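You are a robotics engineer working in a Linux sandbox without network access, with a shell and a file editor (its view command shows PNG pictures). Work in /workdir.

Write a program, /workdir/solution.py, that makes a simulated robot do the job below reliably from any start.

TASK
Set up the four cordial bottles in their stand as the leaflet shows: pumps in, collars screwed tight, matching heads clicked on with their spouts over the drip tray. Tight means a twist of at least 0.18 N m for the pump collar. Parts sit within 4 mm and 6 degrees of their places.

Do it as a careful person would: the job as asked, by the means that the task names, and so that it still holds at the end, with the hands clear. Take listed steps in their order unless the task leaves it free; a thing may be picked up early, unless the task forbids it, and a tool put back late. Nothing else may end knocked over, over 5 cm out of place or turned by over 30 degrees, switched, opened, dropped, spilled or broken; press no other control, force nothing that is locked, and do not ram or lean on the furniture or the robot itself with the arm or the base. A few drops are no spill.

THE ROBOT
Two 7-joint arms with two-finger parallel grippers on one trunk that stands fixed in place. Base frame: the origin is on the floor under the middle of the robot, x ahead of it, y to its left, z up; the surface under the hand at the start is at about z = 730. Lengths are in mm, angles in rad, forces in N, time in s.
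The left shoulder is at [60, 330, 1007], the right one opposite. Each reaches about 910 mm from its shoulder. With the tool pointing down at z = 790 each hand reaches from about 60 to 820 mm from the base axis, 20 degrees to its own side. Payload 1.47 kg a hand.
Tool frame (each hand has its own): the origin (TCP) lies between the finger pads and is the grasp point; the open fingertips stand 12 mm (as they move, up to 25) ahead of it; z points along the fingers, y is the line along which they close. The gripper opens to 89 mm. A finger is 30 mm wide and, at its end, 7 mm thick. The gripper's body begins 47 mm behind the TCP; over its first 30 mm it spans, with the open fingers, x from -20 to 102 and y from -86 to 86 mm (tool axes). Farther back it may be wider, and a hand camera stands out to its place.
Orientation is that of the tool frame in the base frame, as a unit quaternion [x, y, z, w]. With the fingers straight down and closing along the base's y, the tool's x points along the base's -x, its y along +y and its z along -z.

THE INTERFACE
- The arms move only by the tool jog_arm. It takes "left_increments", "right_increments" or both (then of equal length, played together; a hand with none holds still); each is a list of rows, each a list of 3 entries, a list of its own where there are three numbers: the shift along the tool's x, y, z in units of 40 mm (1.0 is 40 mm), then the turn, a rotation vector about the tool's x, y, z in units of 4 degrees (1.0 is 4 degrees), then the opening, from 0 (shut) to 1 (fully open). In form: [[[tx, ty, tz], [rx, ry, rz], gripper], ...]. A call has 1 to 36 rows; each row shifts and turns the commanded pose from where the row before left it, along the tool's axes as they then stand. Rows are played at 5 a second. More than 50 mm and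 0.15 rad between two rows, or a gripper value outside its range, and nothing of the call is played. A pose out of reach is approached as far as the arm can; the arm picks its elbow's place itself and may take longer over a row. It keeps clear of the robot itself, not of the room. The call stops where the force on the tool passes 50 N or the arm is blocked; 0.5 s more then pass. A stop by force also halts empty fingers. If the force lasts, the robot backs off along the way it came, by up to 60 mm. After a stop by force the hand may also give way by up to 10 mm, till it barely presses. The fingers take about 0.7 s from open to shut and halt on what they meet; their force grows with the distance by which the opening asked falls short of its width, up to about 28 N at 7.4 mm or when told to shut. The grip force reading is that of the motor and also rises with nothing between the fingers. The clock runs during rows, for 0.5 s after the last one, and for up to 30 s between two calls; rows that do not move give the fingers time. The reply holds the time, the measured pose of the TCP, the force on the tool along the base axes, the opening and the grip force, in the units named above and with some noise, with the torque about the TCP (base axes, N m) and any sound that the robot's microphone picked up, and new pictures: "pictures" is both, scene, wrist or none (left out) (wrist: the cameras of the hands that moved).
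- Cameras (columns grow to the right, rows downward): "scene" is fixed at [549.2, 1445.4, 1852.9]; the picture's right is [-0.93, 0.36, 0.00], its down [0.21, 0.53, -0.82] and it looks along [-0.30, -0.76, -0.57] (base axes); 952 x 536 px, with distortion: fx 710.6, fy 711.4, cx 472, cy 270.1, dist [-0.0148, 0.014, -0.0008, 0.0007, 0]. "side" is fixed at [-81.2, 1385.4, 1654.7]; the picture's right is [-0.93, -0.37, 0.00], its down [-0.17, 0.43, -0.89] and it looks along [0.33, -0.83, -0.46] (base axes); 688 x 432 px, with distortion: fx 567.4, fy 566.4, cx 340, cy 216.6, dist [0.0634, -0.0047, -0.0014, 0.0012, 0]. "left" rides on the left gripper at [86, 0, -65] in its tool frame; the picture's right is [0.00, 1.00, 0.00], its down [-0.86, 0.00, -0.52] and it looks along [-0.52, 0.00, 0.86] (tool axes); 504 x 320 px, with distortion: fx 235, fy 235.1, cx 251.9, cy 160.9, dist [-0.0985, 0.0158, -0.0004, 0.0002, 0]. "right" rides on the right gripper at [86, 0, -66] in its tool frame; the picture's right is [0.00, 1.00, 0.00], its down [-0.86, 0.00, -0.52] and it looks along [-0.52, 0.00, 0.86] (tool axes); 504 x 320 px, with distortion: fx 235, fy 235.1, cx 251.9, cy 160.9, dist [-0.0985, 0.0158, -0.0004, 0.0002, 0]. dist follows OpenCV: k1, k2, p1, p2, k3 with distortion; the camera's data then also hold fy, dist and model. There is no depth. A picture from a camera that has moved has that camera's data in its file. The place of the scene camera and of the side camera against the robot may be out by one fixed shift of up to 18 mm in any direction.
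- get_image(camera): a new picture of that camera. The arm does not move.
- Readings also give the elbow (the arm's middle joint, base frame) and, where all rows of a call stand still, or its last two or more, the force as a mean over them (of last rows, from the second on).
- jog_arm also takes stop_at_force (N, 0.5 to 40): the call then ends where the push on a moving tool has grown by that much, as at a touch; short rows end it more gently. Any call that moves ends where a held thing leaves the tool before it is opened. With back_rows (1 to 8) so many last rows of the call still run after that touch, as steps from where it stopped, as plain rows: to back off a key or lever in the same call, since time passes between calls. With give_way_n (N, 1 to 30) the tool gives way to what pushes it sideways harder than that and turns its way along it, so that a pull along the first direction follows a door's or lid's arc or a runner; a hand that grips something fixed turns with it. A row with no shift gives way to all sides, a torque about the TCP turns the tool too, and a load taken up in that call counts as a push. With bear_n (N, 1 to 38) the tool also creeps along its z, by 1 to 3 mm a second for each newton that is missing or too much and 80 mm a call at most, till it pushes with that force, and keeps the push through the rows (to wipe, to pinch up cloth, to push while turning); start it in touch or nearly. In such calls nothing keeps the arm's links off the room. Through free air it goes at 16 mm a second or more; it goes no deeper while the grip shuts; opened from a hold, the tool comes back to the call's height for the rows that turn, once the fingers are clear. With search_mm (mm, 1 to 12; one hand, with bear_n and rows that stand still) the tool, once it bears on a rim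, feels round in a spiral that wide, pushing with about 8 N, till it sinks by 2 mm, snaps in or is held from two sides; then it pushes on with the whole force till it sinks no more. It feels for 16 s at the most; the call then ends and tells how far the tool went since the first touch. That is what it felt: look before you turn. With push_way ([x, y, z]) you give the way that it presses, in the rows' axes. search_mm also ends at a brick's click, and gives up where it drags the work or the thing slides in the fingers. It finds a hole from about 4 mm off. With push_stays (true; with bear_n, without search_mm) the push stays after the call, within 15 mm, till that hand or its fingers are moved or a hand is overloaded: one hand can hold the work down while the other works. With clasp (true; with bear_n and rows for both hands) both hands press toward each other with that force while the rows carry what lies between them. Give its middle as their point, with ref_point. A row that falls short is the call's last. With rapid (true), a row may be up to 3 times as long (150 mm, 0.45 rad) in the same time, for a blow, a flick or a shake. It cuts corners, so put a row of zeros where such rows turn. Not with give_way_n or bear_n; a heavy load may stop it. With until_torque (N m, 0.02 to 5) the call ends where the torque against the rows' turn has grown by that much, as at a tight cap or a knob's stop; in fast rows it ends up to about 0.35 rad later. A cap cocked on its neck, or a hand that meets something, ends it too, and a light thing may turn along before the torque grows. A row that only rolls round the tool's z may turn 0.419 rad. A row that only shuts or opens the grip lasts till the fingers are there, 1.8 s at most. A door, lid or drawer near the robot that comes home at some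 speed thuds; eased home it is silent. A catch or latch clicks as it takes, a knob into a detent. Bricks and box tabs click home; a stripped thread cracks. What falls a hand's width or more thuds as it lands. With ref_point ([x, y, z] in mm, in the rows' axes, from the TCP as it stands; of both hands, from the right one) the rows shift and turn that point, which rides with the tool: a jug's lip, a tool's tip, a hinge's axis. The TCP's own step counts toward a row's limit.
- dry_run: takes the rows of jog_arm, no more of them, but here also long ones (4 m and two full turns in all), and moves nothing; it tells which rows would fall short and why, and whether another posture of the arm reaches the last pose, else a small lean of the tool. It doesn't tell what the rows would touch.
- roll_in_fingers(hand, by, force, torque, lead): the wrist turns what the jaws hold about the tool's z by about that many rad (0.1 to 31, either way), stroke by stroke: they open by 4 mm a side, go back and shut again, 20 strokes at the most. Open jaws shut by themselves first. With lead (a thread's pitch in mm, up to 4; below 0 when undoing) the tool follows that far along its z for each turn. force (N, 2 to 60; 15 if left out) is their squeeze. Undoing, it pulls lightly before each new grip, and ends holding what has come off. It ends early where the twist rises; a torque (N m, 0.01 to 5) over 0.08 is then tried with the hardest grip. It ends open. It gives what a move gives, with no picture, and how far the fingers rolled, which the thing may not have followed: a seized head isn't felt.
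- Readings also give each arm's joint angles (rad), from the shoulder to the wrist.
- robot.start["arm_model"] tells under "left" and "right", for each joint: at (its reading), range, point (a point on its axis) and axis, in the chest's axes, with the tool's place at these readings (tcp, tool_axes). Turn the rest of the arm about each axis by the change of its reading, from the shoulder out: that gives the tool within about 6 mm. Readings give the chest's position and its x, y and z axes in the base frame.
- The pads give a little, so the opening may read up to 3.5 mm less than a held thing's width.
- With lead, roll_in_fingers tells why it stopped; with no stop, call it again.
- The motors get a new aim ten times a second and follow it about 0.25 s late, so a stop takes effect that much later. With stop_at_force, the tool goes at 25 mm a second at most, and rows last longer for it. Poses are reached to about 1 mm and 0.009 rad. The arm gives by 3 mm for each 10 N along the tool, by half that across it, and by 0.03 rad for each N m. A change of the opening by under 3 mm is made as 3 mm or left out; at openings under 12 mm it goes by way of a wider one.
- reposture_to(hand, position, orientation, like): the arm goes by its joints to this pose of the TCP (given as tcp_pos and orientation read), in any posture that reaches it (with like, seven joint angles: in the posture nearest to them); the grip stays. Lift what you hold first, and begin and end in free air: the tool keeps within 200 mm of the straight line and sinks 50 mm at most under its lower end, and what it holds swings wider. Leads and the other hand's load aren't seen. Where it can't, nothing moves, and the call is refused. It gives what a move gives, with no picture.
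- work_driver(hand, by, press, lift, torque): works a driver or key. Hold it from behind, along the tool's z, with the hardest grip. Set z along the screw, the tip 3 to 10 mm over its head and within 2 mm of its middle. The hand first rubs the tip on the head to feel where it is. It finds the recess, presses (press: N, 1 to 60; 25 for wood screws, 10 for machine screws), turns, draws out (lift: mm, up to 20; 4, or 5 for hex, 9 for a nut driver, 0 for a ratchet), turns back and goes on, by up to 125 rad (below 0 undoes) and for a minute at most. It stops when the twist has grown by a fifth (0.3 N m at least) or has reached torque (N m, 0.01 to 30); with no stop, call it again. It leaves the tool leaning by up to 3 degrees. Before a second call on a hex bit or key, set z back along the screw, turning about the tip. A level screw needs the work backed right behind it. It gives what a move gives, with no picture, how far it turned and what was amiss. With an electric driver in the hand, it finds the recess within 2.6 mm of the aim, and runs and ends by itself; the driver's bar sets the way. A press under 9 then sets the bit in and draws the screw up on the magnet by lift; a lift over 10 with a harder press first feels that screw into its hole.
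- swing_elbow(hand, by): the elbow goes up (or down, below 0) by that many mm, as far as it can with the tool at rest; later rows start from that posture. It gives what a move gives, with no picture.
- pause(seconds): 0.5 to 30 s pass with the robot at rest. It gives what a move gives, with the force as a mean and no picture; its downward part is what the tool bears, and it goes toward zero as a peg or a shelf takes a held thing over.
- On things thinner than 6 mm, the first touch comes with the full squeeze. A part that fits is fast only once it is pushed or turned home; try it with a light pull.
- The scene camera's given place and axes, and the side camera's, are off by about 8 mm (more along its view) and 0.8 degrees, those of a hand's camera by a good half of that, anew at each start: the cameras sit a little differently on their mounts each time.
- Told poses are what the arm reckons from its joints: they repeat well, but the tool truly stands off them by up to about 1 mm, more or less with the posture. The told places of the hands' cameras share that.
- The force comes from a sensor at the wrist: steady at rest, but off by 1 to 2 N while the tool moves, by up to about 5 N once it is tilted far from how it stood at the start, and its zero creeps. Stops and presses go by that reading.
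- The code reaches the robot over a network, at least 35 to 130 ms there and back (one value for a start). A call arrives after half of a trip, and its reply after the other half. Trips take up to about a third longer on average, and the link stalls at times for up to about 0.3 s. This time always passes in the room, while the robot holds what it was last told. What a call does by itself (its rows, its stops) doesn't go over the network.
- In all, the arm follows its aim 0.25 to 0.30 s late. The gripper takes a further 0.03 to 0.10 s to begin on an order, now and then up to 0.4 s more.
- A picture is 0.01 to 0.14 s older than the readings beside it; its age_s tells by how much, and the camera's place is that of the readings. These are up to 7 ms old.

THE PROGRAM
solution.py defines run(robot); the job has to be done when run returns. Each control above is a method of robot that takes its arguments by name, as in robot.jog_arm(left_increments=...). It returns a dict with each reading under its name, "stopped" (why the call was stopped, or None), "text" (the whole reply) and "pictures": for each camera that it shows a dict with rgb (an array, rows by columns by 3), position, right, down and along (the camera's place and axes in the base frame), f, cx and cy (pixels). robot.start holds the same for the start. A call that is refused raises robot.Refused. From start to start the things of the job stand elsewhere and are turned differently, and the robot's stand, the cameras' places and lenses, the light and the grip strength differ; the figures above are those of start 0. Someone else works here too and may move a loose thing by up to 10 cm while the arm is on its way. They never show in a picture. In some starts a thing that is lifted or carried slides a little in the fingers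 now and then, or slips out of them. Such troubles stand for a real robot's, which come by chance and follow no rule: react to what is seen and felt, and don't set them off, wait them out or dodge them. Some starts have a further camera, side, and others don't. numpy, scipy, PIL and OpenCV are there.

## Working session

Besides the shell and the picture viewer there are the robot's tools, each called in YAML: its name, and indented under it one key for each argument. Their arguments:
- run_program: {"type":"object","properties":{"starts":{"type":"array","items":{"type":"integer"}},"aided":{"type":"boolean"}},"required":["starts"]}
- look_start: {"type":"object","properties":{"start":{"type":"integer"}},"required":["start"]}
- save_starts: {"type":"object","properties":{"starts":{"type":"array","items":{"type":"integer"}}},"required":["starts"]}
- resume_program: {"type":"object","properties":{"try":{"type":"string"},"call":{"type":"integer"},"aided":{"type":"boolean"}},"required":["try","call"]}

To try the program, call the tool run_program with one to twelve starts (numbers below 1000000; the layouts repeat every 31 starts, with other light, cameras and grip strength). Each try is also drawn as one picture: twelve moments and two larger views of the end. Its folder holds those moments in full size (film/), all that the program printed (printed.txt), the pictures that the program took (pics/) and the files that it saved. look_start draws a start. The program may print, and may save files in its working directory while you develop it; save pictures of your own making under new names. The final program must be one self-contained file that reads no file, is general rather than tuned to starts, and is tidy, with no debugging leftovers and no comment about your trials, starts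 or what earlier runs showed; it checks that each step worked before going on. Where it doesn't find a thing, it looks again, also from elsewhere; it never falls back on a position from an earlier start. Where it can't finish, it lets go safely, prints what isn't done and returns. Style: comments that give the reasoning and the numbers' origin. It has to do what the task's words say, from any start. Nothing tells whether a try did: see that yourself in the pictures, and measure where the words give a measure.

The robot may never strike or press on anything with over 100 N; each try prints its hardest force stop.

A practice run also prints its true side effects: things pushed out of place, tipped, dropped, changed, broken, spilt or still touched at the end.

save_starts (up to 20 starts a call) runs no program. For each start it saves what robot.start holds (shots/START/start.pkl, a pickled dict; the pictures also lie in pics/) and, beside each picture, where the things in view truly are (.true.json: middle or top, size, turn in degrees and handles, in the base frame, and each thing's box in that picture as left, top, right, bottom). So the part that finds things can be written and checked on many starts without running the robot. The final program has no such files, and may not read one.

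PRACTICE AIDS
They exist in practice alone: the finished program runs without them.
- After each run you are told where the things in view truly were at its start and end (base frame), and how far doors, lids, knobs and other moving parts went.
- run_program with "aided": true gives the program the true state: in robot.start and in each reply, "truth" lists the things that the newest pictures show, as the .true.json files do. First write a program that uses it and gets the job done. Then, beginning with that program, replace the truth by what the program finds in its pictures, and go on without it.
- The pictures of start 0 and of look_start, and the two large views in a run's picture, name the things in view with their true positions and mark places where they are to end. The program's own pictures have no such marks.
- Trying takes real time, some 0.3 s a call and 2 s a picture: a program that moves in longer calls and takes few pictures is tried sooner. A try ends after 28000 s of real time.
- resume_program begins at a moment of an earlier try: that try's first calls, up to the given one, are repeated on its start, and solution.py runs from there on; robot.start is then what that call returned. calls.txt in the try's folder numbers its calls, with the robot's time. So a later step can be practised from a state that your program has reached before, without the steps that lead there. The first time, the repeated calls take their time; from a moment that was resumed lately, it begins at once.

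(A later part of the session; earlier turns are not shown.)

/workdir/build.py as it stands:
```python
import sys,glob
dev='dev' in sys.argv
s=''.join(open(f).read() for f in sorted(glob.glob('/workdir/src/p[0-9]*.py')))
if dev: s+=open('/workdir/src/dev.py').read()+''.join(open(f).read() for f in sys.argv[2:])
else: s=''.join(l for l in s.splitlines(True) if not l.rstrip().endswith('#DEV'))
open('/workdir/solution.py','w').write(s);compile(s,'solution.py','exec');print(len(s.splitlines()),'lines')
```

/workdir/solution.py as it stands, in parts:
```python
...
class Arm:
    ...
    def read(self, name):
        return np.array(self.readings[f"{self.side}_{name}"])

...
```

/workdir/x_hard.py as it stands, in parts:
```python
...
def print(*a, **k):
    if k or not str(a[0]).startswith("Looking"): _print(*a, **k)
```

```bash
cd /workdir && python3 build.py && cmp solution.py solution_042.py && sed -n '1,/^# -* the arms/p' solution.py | head -c 29000
```

```text
1973 lines
"""Set up four cordial bottles in their stand: bottles, pumps, collars, heads.

Every thing has a measured model made of convex solids. The same models are
fitted to the edges in the hand cameras' pictures and are used to keep the hands
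clear of their surroundings. Lengths are in mm; poses are 4 x 4 matrices.
"""
import collections
import functools
import heapq
import itertools

import cv2
import numpy as np
from scipy.spatial import ConvexHull
from scipy.spatial.transform import Rotation

TABLE = 730.0               # given
MAT = TABLE + 6.0           # top of the two grey mats that the parts come on
UP = np.array([0.0, 0.0, 1.0])


# ---------------------------------------------------------------- poses

def shift(x=0.0, y=0.0, z=0.0):
    pose = np.eye(4)
    pose[:3, 3] = x, y, z
    return pose


def turn(axis, degrees):
    pose = np.eye(4)
    pose[:3, :3] = Rotation.from_euler(axis, degrees, degrees=True).as_matrix()
    return pose


def from_step(step):
    """The pose for six numbers: a shift and a rotation vector."""
    pose = shift(*step[:3])
    pose[:3, :3] = cv2.Rodrigues(np.asarray(step[3:], float))[0]
    return pose


def to_step(pose):
    return np.r_[pose[:3, 3], Rotation.from_matrix(pose[:3, :3]).as_rotvec()]


def inv(pose):
    return np.linalg.inv(pose)


def apply(pose, points):
    """Points carried by one pose, or by each of a stack of poses."""
    return points @ np.swapaxes(pose[..., :3, :3], -1, -2) + pose[..., None, :3, 3]


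def norm(vectors):
    return np.linalg.norm(vectors, axis=-1)


def yaw_of(pose):
    return np.degrees(np.arctan2(pose[1, 0], pose[0, 0]))


def tilt_of(pose):
    return np.degrees(np.arccos(np.clip(pose[2, 2], -1, 1)))


def raised(pose, height, way=UP):
    return shift(*(height * way)) @ pose


def wrap(degrees, period=360.0):
    return (degrees + period / 2) % period - period / 2


DOWN = turn("y", 180)       # fingers down, the camera on the robot's side


# ---------------------------------------------------------------- shapes

class Solid:
    """A convex piece: its corner points and the planes that bound it."""

    def __init__(self, *points):
        self.points = np.vstack(points).astype(float)
        self.planes = np.unique(ConvexHull(self.points).equations.round(3), axis=0)


def ring(radius, z, half=0.0):
    """A circle, or a square of that half width whose corners have the radius."""
    angle = (np.arange(32) + 0.5) * np.pi / 16
    way = np.c_[np.cos(angle), np.sin(angle)]
    return np.c_[radius * way + max(half - radius, 0) * np.sign(way), np.full(32, z)]


def turned(*profile):
    return Solid(*(ring(radius, z) for radius, z in profile))


def box(xs, ys, zs):
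    return Solid(list(itertools.product(xs, ys, zs)))


def rectangle(xs, ys, z):
    return np.array([(xs[i], ys[j], z) for i, j in ((0, 0), (1, 0), (1, 1), (0, 1))], float)


def disc(centre, axis, radius):
    across = np.linalg.svd([axis])[2][1:]
    return centre + ring(radius, 0)[::2, :2] @ across


def rod(start, end, radius):
    axis = np.subtract(end, start)
    return Solid(disc(start, axis, radius), disc(end, axis, radius))


class Shape:
    """Solids, closed lines for the sharp edges that show inside their outline, and
    finer lines that only show in the hand."""

    def __init__(self, solids, lines=(), fine=()):
        self.solids, self.lines, self.fine = solids, lines, fine
        self.points = np.vstack([solid.points for solid in solids])
        self.low, self.high = self.points.min(0), self.points.max(0)

    def skin(self):
        """Points about 9 mm apart on the surface, the corners among them."""
        points = [self.points]
        for solid in self.solids:
            for corners in solid.points[ConvexHull(solid.points).simplices]:
                n = int(norm(corners - np.roll(corners, 1, 0)).max() / 5) + 1
                shares = [(i, j, n - i - j) for i in range(n + 1) for j in range(n + 1 - i)]
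                points.append(np.array(shares) @ corners / n)
        points = np.vstack(points)
        return np.vstack([points[np.unique(np.round(points / 9), axis=0, return_index=True)[1]],
                          self.points[np.unique(np.round(self.points / 4), axis=0, return_index=True)[1]]])

    def gap(self, points):
        """How far points are outside the shape at least; below zero inside it."""
        return np.min([(s.planes[:, :3] @ points.T + s.planes[:, 3:]).max(0) for s in self.solids], 0)

    def nearness(self, eye, points, grow):
        """For rays from the eye, the distance to the point over the distance at which
        they meet the grown shape: above 1 it hides the point, at 0 it is missed."""
        rays, nearest = np.float32(points - eye).T, np.zeros(len(points))
        for solid in self.solids:
            outside = solid.planes[:, :3] @ eye + solid.planes[:, 3] - grow + 1e-5
            cuts = np.float32(solid.planes[:, :3] / -outside[:, None]) @ rays
            enter = cuts[outside > 0].min(0, initial=np.inf)
            leave = cuts[outside < 0].max(0, initial=0)
            nearest = np.maximum(nearest, np.where(enter > leave, enter, 0))
        return nearest


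# The sizes below were measured in close, calibrated pictures of each thing.
# Each has its origin under the middle of its foot and z along its axis.
POCKET_X = (-105, -35, 35, 105)     # left to right, seen from the drip tray (-y)
POCKET_Y, POCKET_FLOOR, POCKET_RIM, TRAY = 27.5, 16, 56, 21.5
STAND = Shape([box((-144.1, 144.1), (-11.9, 67), (0, POCKET_RIM)),
               box((-144.1, 144.1), (-67, 0), (0, 16))],
              [rectangle((x - 26.8, x + 26.8), (0.1, 54.9), POCKET_RIM) for x in POCKET_X]
              + [rectangle((-134, 134), (-61.3, -17.5), TRAY)])
SLOT_X = (-93, -31, 31, 93)         # where the rack holds the pumps, 8 above its foot
RACK = Shape([box((-130, 130), (-15, 15), (108, 130)),
              box((-130, -122), (-15, 15), (0, 109)), box((122, 130), (-15, 15), (0, 109))],
             [rectangle((-130, 130), (-15, 15), 130)])
LEAFLET_LEAN = shift(z=4) @ turn("x", -32)
LEAFLET = Shape([Solid(apply(LEAFLET_LEAN, box(     # many points, as some may be behind a camera
    np.linspace(-213, 213, 9), (0, 4), np.linspace(0, 310, 8)).points))])
BOTTLE = Shape([Solid(ring(5.5, 0, 22.8), ring(8.2, 2.4, 25.5), ring(8.2, 116.4, 25.5), ring(15.8, 123.6)),
                turned((13.4, 120), (13.4, 142))], [ring(10.5, 142), ring(8, 117.7, 23.7)])
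PUMP = Shape([turned((3.2, 0), (3.2, 84)), turned((3.2, 78.5), (8.3, 88.3), (8.3, 123)),    # tube, body
              turned((13.1, 121.6), (13.1, 122.6), (12.4, 123.3)),                          # flange
              turned((7.5, 123), (7.5, 140.5), (6.7, 141.3)), turned((4, 140), (4, 161.1), (3, 162.1))],
             [ring(3, 162.1), ring(7.1, 141.1), ring(7.5, 123.3), ring(12.4, 123.3)])
COLLAR = Shape([turned((17.7, 0), (17.7, 17.2), (16.8, 19))], [ring(8.2, 19), ring(14.5, 0)], [ring(16.8, 19)])
HEAD = Shape([turned((10.7, 0), (10.7, 15)), turned((12.8, 13.7), (12.8, 23.3), (11.1, 25)),
              rod((0, -10, 19.4), (0, -50.5, 18.3), 2.85),                      # the spout
              rod((0, -49.5, 18.3), (0, -55.6, 12.2), 2.85)],
             [ring(4.5, 0)], [ring(11.1, 25), ring(12.8, 23.3)])


def resting(shape, turned_by, span):
    """A way to rest, midway between table and mat height, and the span of yaws that differ."""
    return shift(z=TABLE + 3 - apply(turned_by, shape.points)[:, 2].min()) @ turned_by, span


RESTS = {
    STAND: [(shift(z=TABLE), 360)], LEAFLET: [(shift(z=TABLE), 360)], RACK: [(shift(z=MAT), 180)],
    BOTTLE: [resting(BOTTLE, shift(), 90), resting(BOTTLE, turn("x", 90), 360)],
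    PUMP: [(shift(z=MAT + 8), 1), resting(PUMP, turn("y", 85.3), 360)],     # in the rack, or lying
    COLLAR: [resting(COLLAR, turn("y", a), span) for a, span in ((0, 1), (180, 0), (90, 360))],
    HEAD: [resting(HEAD, turn("yx", a), 360) for a in ((0, 0), (180, 0), (82, 10), (-82, 10))]}


def tip_of(width):
    """The fingertips' z: they swing on 55 mm links and stand at 12 when open."""
    return np.sqrt(55.0 ** 2 - (width / 2 - 9) ** 2) - 30.04


def finger_solids(width):
    """For each finger the pad, the plate behind it, the rib on that and the inner link."""
    y, tip, solids = width / 2, tip_of(width), []
    pad = ring(3, 0)[:, :2]
    pad += np.sign(pad) * (11.6, 15.8) + (0, tip - 20.2)
    for side in (-1, 1):
        solids += [Solid(*(np.insert(pad, 1, side * (y + depth), 1) for depth in (0.1, 3))),
                   box((-15.8, 15.8), (side * (y + 1.9), side * (y + 7.05)), (tip - 39.3, tip - 2.5)),
                   box((-8, 8), (side * (y + 3), side * (y + 13.8)), (tip - 45, tip - 11.8)),
                   link(side, 13.1, (y + 11, tip - 46), (20, -76))]
    return solids


def link(side, half, *pivots):
    return Solid(*(disc((x, side * y, z), (1, 0, 0), 6.1) for x in (-half, half) for y, z in pivots))


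@functools.lru_cache(None)
def hand_shape(width):
    """The whole hand at an opening in whole mm, in the tool frame."""
    swing = np.arcsin((width / 2 - 9) / 55) + 0.48
    solids = finger_solids(width) + [
        link(side, 7, (width / 2 + 11, tip_of(width) - 46), (35, -91),
             (35 + 49 * np.sin(swing), -91 + 49 * np.cos(swing))) for side in (-1, 1)]
    body = Solid(*(rectangle((-x, x), (-y, y), z) for x, y, z in (
        (25, 35, -47), (14, 51, -47), (37, 22, -125), (22, 50, -125))), ring(41, -160))
    plug = box((-54, -30), (-16, 16), (-120, -82))
    camera = box((-12, 12), (-12, 12), (-12, 12)).points
    return Shape(solids + [body, plug, rod((30, 0, -122), (85, 0, -86), 6),
                           Solid(apply(shift(90, 0, -83) @ turn("y", -31), camera))])


class Thing:
    def __init__(self, name, shape, colour=None, pose=None):
        self.name, self.shape, self.colour, self.pose = name, shape, colour, pose
        self.base = None        # the thing that it sits in or on, if any
        self.lay = None         # the pose that it was last picked up from
        self.failed = []        # tool poses at which a grasp of it came to nothing
        self.missed_at = np.zeros(3)    # where a close look last failed to show it

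    def at(self, pose):
        return Thing(self.name, self.shape, self.colour, pose)

    def nearness(self, eye, points, grow):
        local = apply(inv(self.pose), np.vstack([eye, points]))
        return self.shape.nearness(local[0], local[1:], grow)

    @property
    def middle(self):
        return apply(self.pose, (self.shape.low + self.shape.high)[None] / 2)[0]

    @property
    def lowest(self):
        return apply(self.pose, self.shape.points)[:, 2].min()

    @property
    def radius(self):
        return norm(self.shape.high - self.shape.low) / 2


# ---------------------------------------------------------------- pictures

FOCAL, CANVAS = 235.0, np.array([568, 352])     # pinhole that holds a hand camera's picture
PINHOLE = np.array([[FOCAL, 0, CANVAS[0] / 2], [0, FOCAL, CANVAS[1] / 2], [0, 0, 1]])


def sample(image, pixels):
    if not pixels.size:
        return np.zeros(pixels.shape[:2] + image.shape[2:])
    return cv2.remap(image, pixels.astype(np.float32), None, cv2.INTER_LINEAR)


def ramp(value, zero, one):
    return np.clip((value - zero) / (one - zero), 0, 1)


class View:
    """A hand camera's picture, rid of lens distortion, with the camera's pose."""

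    def __init__(self, picture, pose, blockers, gain=1.0):
        lens = np.array([[picture["f"], 0, picture["cx"]],
                         [0, picture.get("fy", picture["f"]), picture["cy"]], [0, 0, 1]])
        source = cv2.initUndistortRectifyMap(lens, np.array(picture.get("dist", np.zeros(5))),
                                             None, PINHOLE, CANVAS, cv2.CV_32FC2)[0]
        rgb = np.float32(picture["rgb"]) / 255
        self.rgb = cv2.remap(rgb, source, None, cv2.INTER_CUBIC, borderMode=cv2.BORDER_REPLICATE)
        self.pose, self.gain = pose, gain
        self.masks = {}
        # The palm can show in the lowest rows.
        self.clear = sample(np.ones(rgb.shape[:2], np.uint8)[:-20], source)
        for thing in blockers:
            self.clear &= 1 - self.silhouette(thing)
        self.clear = cv2.erode(self.clear, np.ones((5, 5), np.uint8))

    @property
    def eye(self):
        return self.pose[:3, 3]

    def project(self, points):
        local = (points - self.eye) @ self.pose[:3, :3]
        return FOCAL * local[..., :2] / np.maximum(local[..., 2:], 1) + CANVAS / 2

    def ahead(self, points):
        """Those of the points that lie well in front of the camera."""
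        return points[(points - self.eye) @ self.pose[:3, 2] > 0.2 * norm(points - self.eye) + 12]

    def silhouette(self, thing):
        image = np.zeros(CANVAS[::-1], np.uint8)
        for solid in thing.shape.solids:
            points = self.ahead(apply(thing.pose, solid.points))
            if len(points):
                hull = cv2.convexHull(np.int32(16 * self.project(points)))
                cv2.fillConvexPoly(image, hull, 1, shift=4)
        return image

    def depth(self, things):
        """The distance from the camera to the nearest of the things, for each pixel."""
        image = np.full(CANVAS[::-1], 1e4, np.float32)
        for thing in things:
            rows, columns = np.nonzero(self.silhouette(thing))
            rays = np.c_[np.c_[columns, rows] - CANVAS / 2, np.full(len(rows), FOCAL)]
            near = thing.nearness(self.eye, apply(self.pose, rays / norm(rays)[:, None]), 1.0)
            image[rows, columns] = np.minimum(image[rows, columns], 1 / (near + 1e-4))
        return image

    def mask(self, colour):
        """How much each pixel looks like that colour, from 0 to 1."""
        if colour not in self.masks:
            self.masks[colour] = np.float32(colour_mask(self.rgb * self.gain, colour))
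        return self.masks[colour]


def colour_mask(rgb, colour):
    """The limits lie between the colours as measured with the table's wood at WOOD:
    hue 3 red, 26 the stand, 35 the table, 47 yellow, 139 green, 181 teal."""
    rgb = np.float32(np.clip(cv2.GaussianBlur(rgb, None, 0.5), 0.01, None))
    hue, saturation, value = cv2.split(cv2.cvtColor(rgb, cv2.COLOR_RGB2HSV))

    def band(centre, half, fade):
        return ramp(abs(wrap(hue - centre)), half + fade, half) * ramp(value * saturation, 0.04, 0.09)

    # Grey things differ from their background only by degree, so these masks are slopes.
    if colour == "black":
        return 1.6 * ramp(np.log(value), -0.3, -3.0) * ramp(value * saturation, 0.2, 0.07)
    if colour == "white":
        return ramp(np.log(rgb.min(2)), -1.3, -0.1) * ramp(saturation, 0.5, 0.2)
    if colour == "pale":        # white, also in shade or tinged by light from the wood
        return ramp(saturation - 0.1 * band(42, 12, 8), 0.26, 0.16) * ramp(value, 0.15, 0.25)
    if colour == "edge":
        step = cv2.morphologyEx(rgb, cv2.MORPH_GRADIENT, np.ones((3, 3), np.uint8))
        return ramp(norm(step), 0.05, 0.15) * cv2.dilate(ramp(saturation, 0.25, 0.15), None)
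    if colour == "yellow":      # near the wood in hue, but far purer
        pure = ramp((rgb[..., 1] - rgb[..., 2]) / value, 0.42, 0.54) * band(50, 12, 5)
        return np.maximum(pure, band(56, 11, 4) * ramp(saturation, 0.25, 0.4))
    centre, half, fade, pale = {"red": (0, 10, 6, 0.25), "brown": (24, 5, 3, 0.25),
                                "green": (132, 24, 8, 0.15), "teal": (181, 14, 8, 0.15)}[colour]
    return band(centre, half, fade) * ramp(saturation, pale, pale + 0.2)


WOOD = np.array([0.68, 0.55, 0.36])


def white_balance(views):
    """Gains that bring the table's wood, the brighter and redder half of what the
    views show at table height, to WOOD."""
    grid = np.stack(np.meshgrid(np.arange(380, 720, 8), np.arange(-550, 600, 8), TABLE), -1)[:, :, 0]
    rgb = np.vstack([sample(v.rgb, v.project(grid))[sample(v.clear, v.project(grid)) > 0]
                     for v in views])
    rgb = rgb[rgb[:, 1] > np.percentile(rgb[:, 1], 30)]
    redness = rgb[:, 0] / (rgb[:, 2] + 0.01)
    return WOOD / np.median(rgb[redness > np.median(redness)], axis=0)


def outline(thing, view, others=()):
    """Points 2 px apart on a thing's visible edges, with their normals in the
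    picture, and whether they are on its border against the background."""
    points, normals = [np.zeros((0, 3))], [np.zeros((0, 2))]
    lines = [*thing.shape.lines, *(thing.shape.fine if norm(thing.middle - view.eye) < 200 else ())]
    for corners, solid in [(solid.points, True) for solid in thing.shape.solids] + [(line, False) for line in lines]:
        corners = view.ahead(apply(thing.pose, corners))
        if len(corners) < 4:
            continue
        pixels = view.project(corners)
        order = cv2.convexHull(np.float32(pixels), returnPoints=False)[:, 0] if solid \
            else np.arange(len(corners))
        order = np.r_[order, order[0]]
        sides = np.diff(pixels[order], axis=0)
        length = np.r_[0, np.cumsum(norm(sides) + 1e-6)]
        along = np.arange(0, length[-1], 2.0)
        points.append(np.stack([np.interp(along, length, c) for c in corners[order].T], 1))
        normals.append(sides[np.searchsorted(length, along, "right") - 1, ::-1] * (1, -1))
    points, normals = np.vstack(points), np.vstack(normals)
    normals /= norm(normals)[:, None] + 1e-9

    seen = sample(view.clear, view.project(points)[None])[0] > 0
    seen &= thing.nearness(view.eye, points, -0.15) < 1
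    for other in others:
        if other is not thing and in_front(other, thing, view):
            seen &= other.nearness(view.eye, points, 1.0) < 1.02
    points, normals = points[seen], normals[seen]
    beside = points + normals @ view.pose[:3, :2].T * 1.5 / FOCAL * norm(points - view.eye)[:, None]
    return points, normals, thing.nearness(view.eye, beside, 0) == 0


def in_front(other, thing, view):
    ray, offset = thing.middle - view.eye, other.middle - view.eye
    part = np.clip(offset @ ray / (ray @ ray), 0, 1)
    return norm(offset - part * ray) < other.radius + part * thing.radius


# ---------------------------------------------------------------- fitting

class Edges:
    """Edge strength in a picture along the normals through a thing's outline."""

    def __init__(self, thing, view, others, reach, by_colour=False):
        self.view = view
        points, normals, border = outline(thing, view, others)
        glare = thing.shape is COLLAR and norm(thing.middle - view.eye) < 260   # as bright as the mat
        pale = by_colour and thing.shape is PUMP                                # it hardly differs from grey
        by_colour = by_colour and not glare and thing.colour not in ("edge", "white")
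        keep = border if by_colour else np.ones(len(points), bool)
        self.points, self.normals, self.start = points[keep], normals[keep], view.project(points[keep])
        self.offsets = np.arange(-reach - 1, reach + 1.1, 0.5)
        if not keep.any():
            return
        taps = np.arange(-reach - 1.5, reach + 1.6, 0.5)
        pixels = self.start[:, None] + taps[:, None] * self.normals[:, None]
        tangents = self.normals[:, None, ::-1] * (0.7, -0.7)
        image = view.mask(thing.colour) if by_colour else view.rgb
        values = sum(sample(image, pixels + k * tangents) for k in (-1, 0, 1)) / 3
        fall = values[:, :-2] - values[:, 2:]
        self.strength = 0.2 * np.maximum(fall, 0) if by_colour else norm(fall)
        before, here, after = self.strength[:, :-2], self.strength[:, 1:-1], self.strength[:, 2:]
        peak = (here > before) & (here >= after)
        self.peaks = self.offsets[1:-1] + peak * 0.25 * (after - before) \
            / np.maximum(2 * here - before - after, 1e-6)
        # Grain makes steps of up to 0.02 a pixel; from 0.06 on, an edge is plain.
        self.trust = peak * here ** 2 / (here ** 2 + 0.04 ** 2)
        self.appeal = peak * here ** 0.7
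        if pale:
            self.trust *= sample(view.mask("pale"), pixels[:, 2:-2] - 2 * self.normals[:, None])

    def moved(self, motion):
        return ((self.view.project(apply(motion, self.points)) - self.start) * self.normals).sum(-1)

    def match(self, motion, spread):
        """For each point, the way to the likeliest edge, and a weight for it."""
        miss = self.peaks - self.moved(motion)[:, None]
        best = (self.appeal * np.exp(-0.5 * (miss / (1.5 * spread)) ** 2)).argmax(1)
        chosen = np.arange(len(best)), best
        return miss[chosen], self.trust[chosen] / (1 + (miss[chosen] / spread) ** 2)


def fit(sights, frame, sigma, others=(), reach=8):
    """The motion that brings things onto the edges in pictures. `sights` pairs views
    with things at their expected poses, which they may leave together by about `sigma`
    along and about the axes of `frame`. The search narrows from `reach` pixels: first to
    the border of a thing's colour, which is hard to mistake, then to the sharp edges."""
    nudges = np.array([0.05] * 3 + [5e-4] * 3)
    step, prior = np.zeros(6), np.diag(1 / np.square(np.maximum(sigma, 1e-5)))
    first = sights[0][1][0]
    if first.shape in (PUMP, COLLAR):       # their turn about their own axis can't be seen
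        prior[3:, 3:] += 1e8 * np.outer(*[first.pose[:3, 2] @ frame[:3, :3]] * 2)

    def motion(step):
        return frame @ from_step(step) @ inv(frame)

    for pixels in (r for r in (30, 20, 13, 8, 4, 2, 1.2) if r <= reach):
        start, edges = motion(step), []
        for view, things in sights:
            moved = [thing.at(start @ thing.pose) for thing in things]
            edges += [Edges(thing, view, [*others, *moved], pixels, pixels > 2) for thing in moved]
        edges = [e for e in edges if len(e.points)]
        for spread in pixels * np.array([0.8, 0.6, 0.45, 0.35]) if edges else ():
            motions = np.array([motion(step + d) for d in np.vstack([np.zeros(6), np.diag(nudges)])]) @ inv(start)
            moved = np.hstack([e.moved(motions) for e in edges])
            slope = (moved[1:] - moved[0]) / nudges[:, None]
            miss, weight = np.hstack([e.match(motions[0], spread) for e in edges])
            weight /= max(spread, 1) ** 2
            step += np.linalg.solve(slope * weight @ slope.T + prior, slope * weight @ miss - prior @ step)
    return motion(step)


def fitted(thing, views, frame, sigma, others=(), reach=8):
    return thing.at(fit([(view, [thing]) for view in views], frame, sigma, others, reach) @ thing.pose)


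def matched(things, views, others, by_colour=False):
    """The share of the outline of one or more things that lies on edges, or on their colours'
    borders. A match on one side only, as along a mat's edge, is discounted, and twenty
    points count as missed, so that a mere glimpse proves little."""
    total, count = 0.0, 20
    for thing, view in itertools.product(np.atleast_1d(things), views):
        edges = Edges(thing, view, others, 2, by_colour)
        if len(edges.points):
            weight = edges.match(np.eye(4), 1.3 if by_colour else 0.8)[1]
            total += max(weight.sum() - norm((weight - weight.mean()) @ edges.normals), 0)
            count += len(weight)
    return total / count


def agreement(things, views, others):
    """From 0 to 1, how well both edges and colours bear out that the things are there."""
    return np.sqrt(matched(things, views, others) * matched(things, views, others, True))


def spun(part, views, span=180):
    """A fit loses a head's thin spout if that is 10 degrees off. So where the colour shows
    the spout in another direction, this gives the head's pose turned that way, in a list."""
    if part.shape is not HEAD:
        return []
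    yaws, votes = np.arange(-span, span, 2), 0
    poses = np.array([part.pose @ turn("z", yaw) for yaw in yaws])
    for view, (aside, weight) in itertools.product(views, ((0, 2), (-7, -1), (7, -1))):
        pixels = view.project(apply(poses, np.linspace((aside, -26, 19), (aside, -50, 18.3), 9)))
        votes += weight * (sample(view.mask(part.colour), pixels) * sample(view.clear, pixels)).sum(1)
    return [poses[np.argmax(votes)]] if abs(yaws[np.argmax(votes)]) > 4 else []


def wrong_end(collar, views):
    """Whether a collar really lies end for end. The outline is the same both ways, but the light steps
    all round the 16 mm hole in its top, or, by over 0.17 more in its logarithm, round the 29 mm mouth."""
    rings = np.array([ring(radius, 0) for radius in (6.4, 10, 12.4, 16)])
    votes = 0.0
    for view in views:
        eye, steps = apply(inv(collar.pose), view.eye[None])[0], []
        for centre in itertools.product((-1.3, 0, 1.3), (-1.3, 0, 1.3), [COLLAR.high[2] * (eye[2] > 0)]):
            pixels = view.project(apply(collar.pose, rings + centre))
            light = np.log(sample(view.rgb, pixels).clip(0).sum(2) + 0.05)
            steps.append(np.percentile(abs(light[1::2] - light[::2]), 35, axis=1))
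        hole, mouth = np.max(steps, 0)
        if abs(eye[2]) > 0.4 * norm(eye) and sample(view.clear, pixels).mean() > 0.8:
            votes += np.sign(eye[2]) * (mouth - hole - 0.17)
    return votes > 0


def levelled(part):
    """The part turned into the nearest plain rest, and by how many degrees it is tipped from that."""
    upward = max((rest[2, :3] for rest, _ in RESTS[part.shape]), key=lambda up: up @ part.pose[2, :3])
    level = Rotation.align_vectors([UP], [part.pose[:3, :3] @ upward])[0].as_rotvec()
    return part.at(from_step(np.r_[part.middle, level]) @ shift(*-part.middle) @ part.pose), np.degrees(norm(level))


def settle(part, views, others, reach=8):
    """Fit a part that lies about. It may be tipped from a mat's edge down to the table, which
    makes 11 degrees or more; a fit within 7 degrees of a plain rest is levelled. Pictures
    tell height poorly, so it is only used to choose between the table and a mat."""
    for pixels in (reach, 2):
        part = fitted(part, views, shift(*part.middle), (15, 15, 3, 0.15, 0.15, 0.3), others, pixels)
    level, tipped = levelled(part)
    part = level if tipped < 7 else part
    if part.lowest < MAT + 4:
        part.pose = raised(part.pose, (MAT if part is level and part.lowest > TABLE + 3 else TABLE) - part.lowest)
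    return fitted(part, views, shift(*part.middle), (15, 15, 0, 0, 0, 0.3), others, min(reach, 4))


# ---------------------------------------------------------------- searching

CELL = 4.0
GRID = np.stack(np.meshgrid(np.arange(180, 1140, CELL), np.arange(-760, 800, CELL), indexing="ij"), -1)


@functools.lru_cache(None)
def probes(shape, number):
    """Points in a resting shape and points beside it, as seen from above."""
    rest = RESTS[shape][number][0]
    if shape is RACK:           # grey on grey: known by the edges of its bar alone
        edge = np.array([(x, y, 130) for x in range(-130, 131, 10) for y in (-15, 15)]
                        + [(x, y, 130) for x in (-130, 130) for y in range(-12, 13, 3)])
        return apply(rest, edge), apply(rest, np.vstack([edge * (1.07, 1.6, 1), edge * (0.93, 0.4, 1)]))
    if shape is LEAFLET:        # only its margin is plain white
        margin = np.array([(x, 0, -150) for x in range(-200, 201, 16)]
                          + [(x, 0, z) for x in (-207, 207) for z in range(-140, 0, 14)])
        return [apply(rest @ LEAFLET_LEAN @ shift(z=156), margin * scale) for scale in (1, 1.08)]
    # The stand's tray is not brown, and a pump's thin tube hardly shows.
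    solids = {STAND: shape.solids[:1], PUMP: shape.solids[2 - number:]}.get(shape, shape.solids)
    thing, random = Thing("", Shape(solids), pose=rest), np.random.default_rng(0)
    inner = apply(rest, np.vstack([random.dirichlet(np.full(len(s.points), 2 / len(s.points)),
                                                    48 // len(solids)) @ s.points for s in solids]))
    angle = 2.4 * np.arange(len(inner))

    def walked_out(grow):
        points = inner.copy()
        for _ in range(450):
            within = thing.nearness(1e5 * UP, points, grow) > 0
            points[within, :2] += np.c_[np.cos(angle), np.sin(angle)][within]
        return points

    return np.vstack([inner, walked_out(-1.9)]), walked_out(6)


def search(thing, riders, views, others, wanted, lift):
    """Likely poses for things of this look on the table, or `lift` above it. The pictures
    vote on a grid for the colour, and each way of resting is swept over the votes at all
    turns. Bottles that ride on the thing hide much of it, so their colours count too."""
    depths = [np.where(view.clear, view.depth(others), 0) for view in views]

    @functools.lru_cache(None)
    def votes(colour, z):
        points = np.float32(np.insert(GRID, 2, z, -1))
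        total, count = 0, 0.5   # half a vote against, so that barely seen places lose
        for view, depth in zip(views, depths):
            pixels = view.project(points)
            seen = sample(
```

```bash
cd /workdir && python3 - <<'E'
import ast,re,builtins,symtable
s=open('solution.py').read();t=ast.parse(s)
defs=[n.name for n in ast.walk(t) if isinstance(n,(ast.FunctionDef,ast.ClassDef))]
tops=[x.id for n in t.body if isinstance(n,ast.Assign) for x in ast.walk(n.targets[0]) if isinstance(x,ast.Name)]
imps=[(a.asname or a.name) for n in t.body if isinstance(n,(ast.Import,ast.ImportFrom)) for a in n.names]
print('unused',[d for d in defs+tops+imps if len(re.findall(r'\b%s\b'%d,s))<2])
g=set()
def w(T):
    for y in T.get_symbols():
        if y.is_global() and y.is_referenced(): g.add(y.get_name())
    for c in T.get_children(): w(c)
w(symtable.symtable(s,'s','exec'))
print('undefined',[x for x in g if x not in defs+tops+imps and not hasattr(builtins,x)])
E
grep -n -i -E "open\(|pickle|truth|\.json|imread|imwrite|log\(|dev_|trial|earlier run|start [0-9]|debug|sleep" solution.py
```

```text
unused []
undefined ['span', 'x', 'a']
346:        return 1.6 * ramp(np.log(value), -0.3, -3.0) * ramp(value * saturation, 0.2, 0.07)
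348:        return ramp(np.log(rgb.min(2)), -1.3, -0.1) * ramp(saturation, 0.5, 0.2)
532:            light = np.log(sample(view.rgb, pixels).clip(0).sum(2) + 0.05)
```

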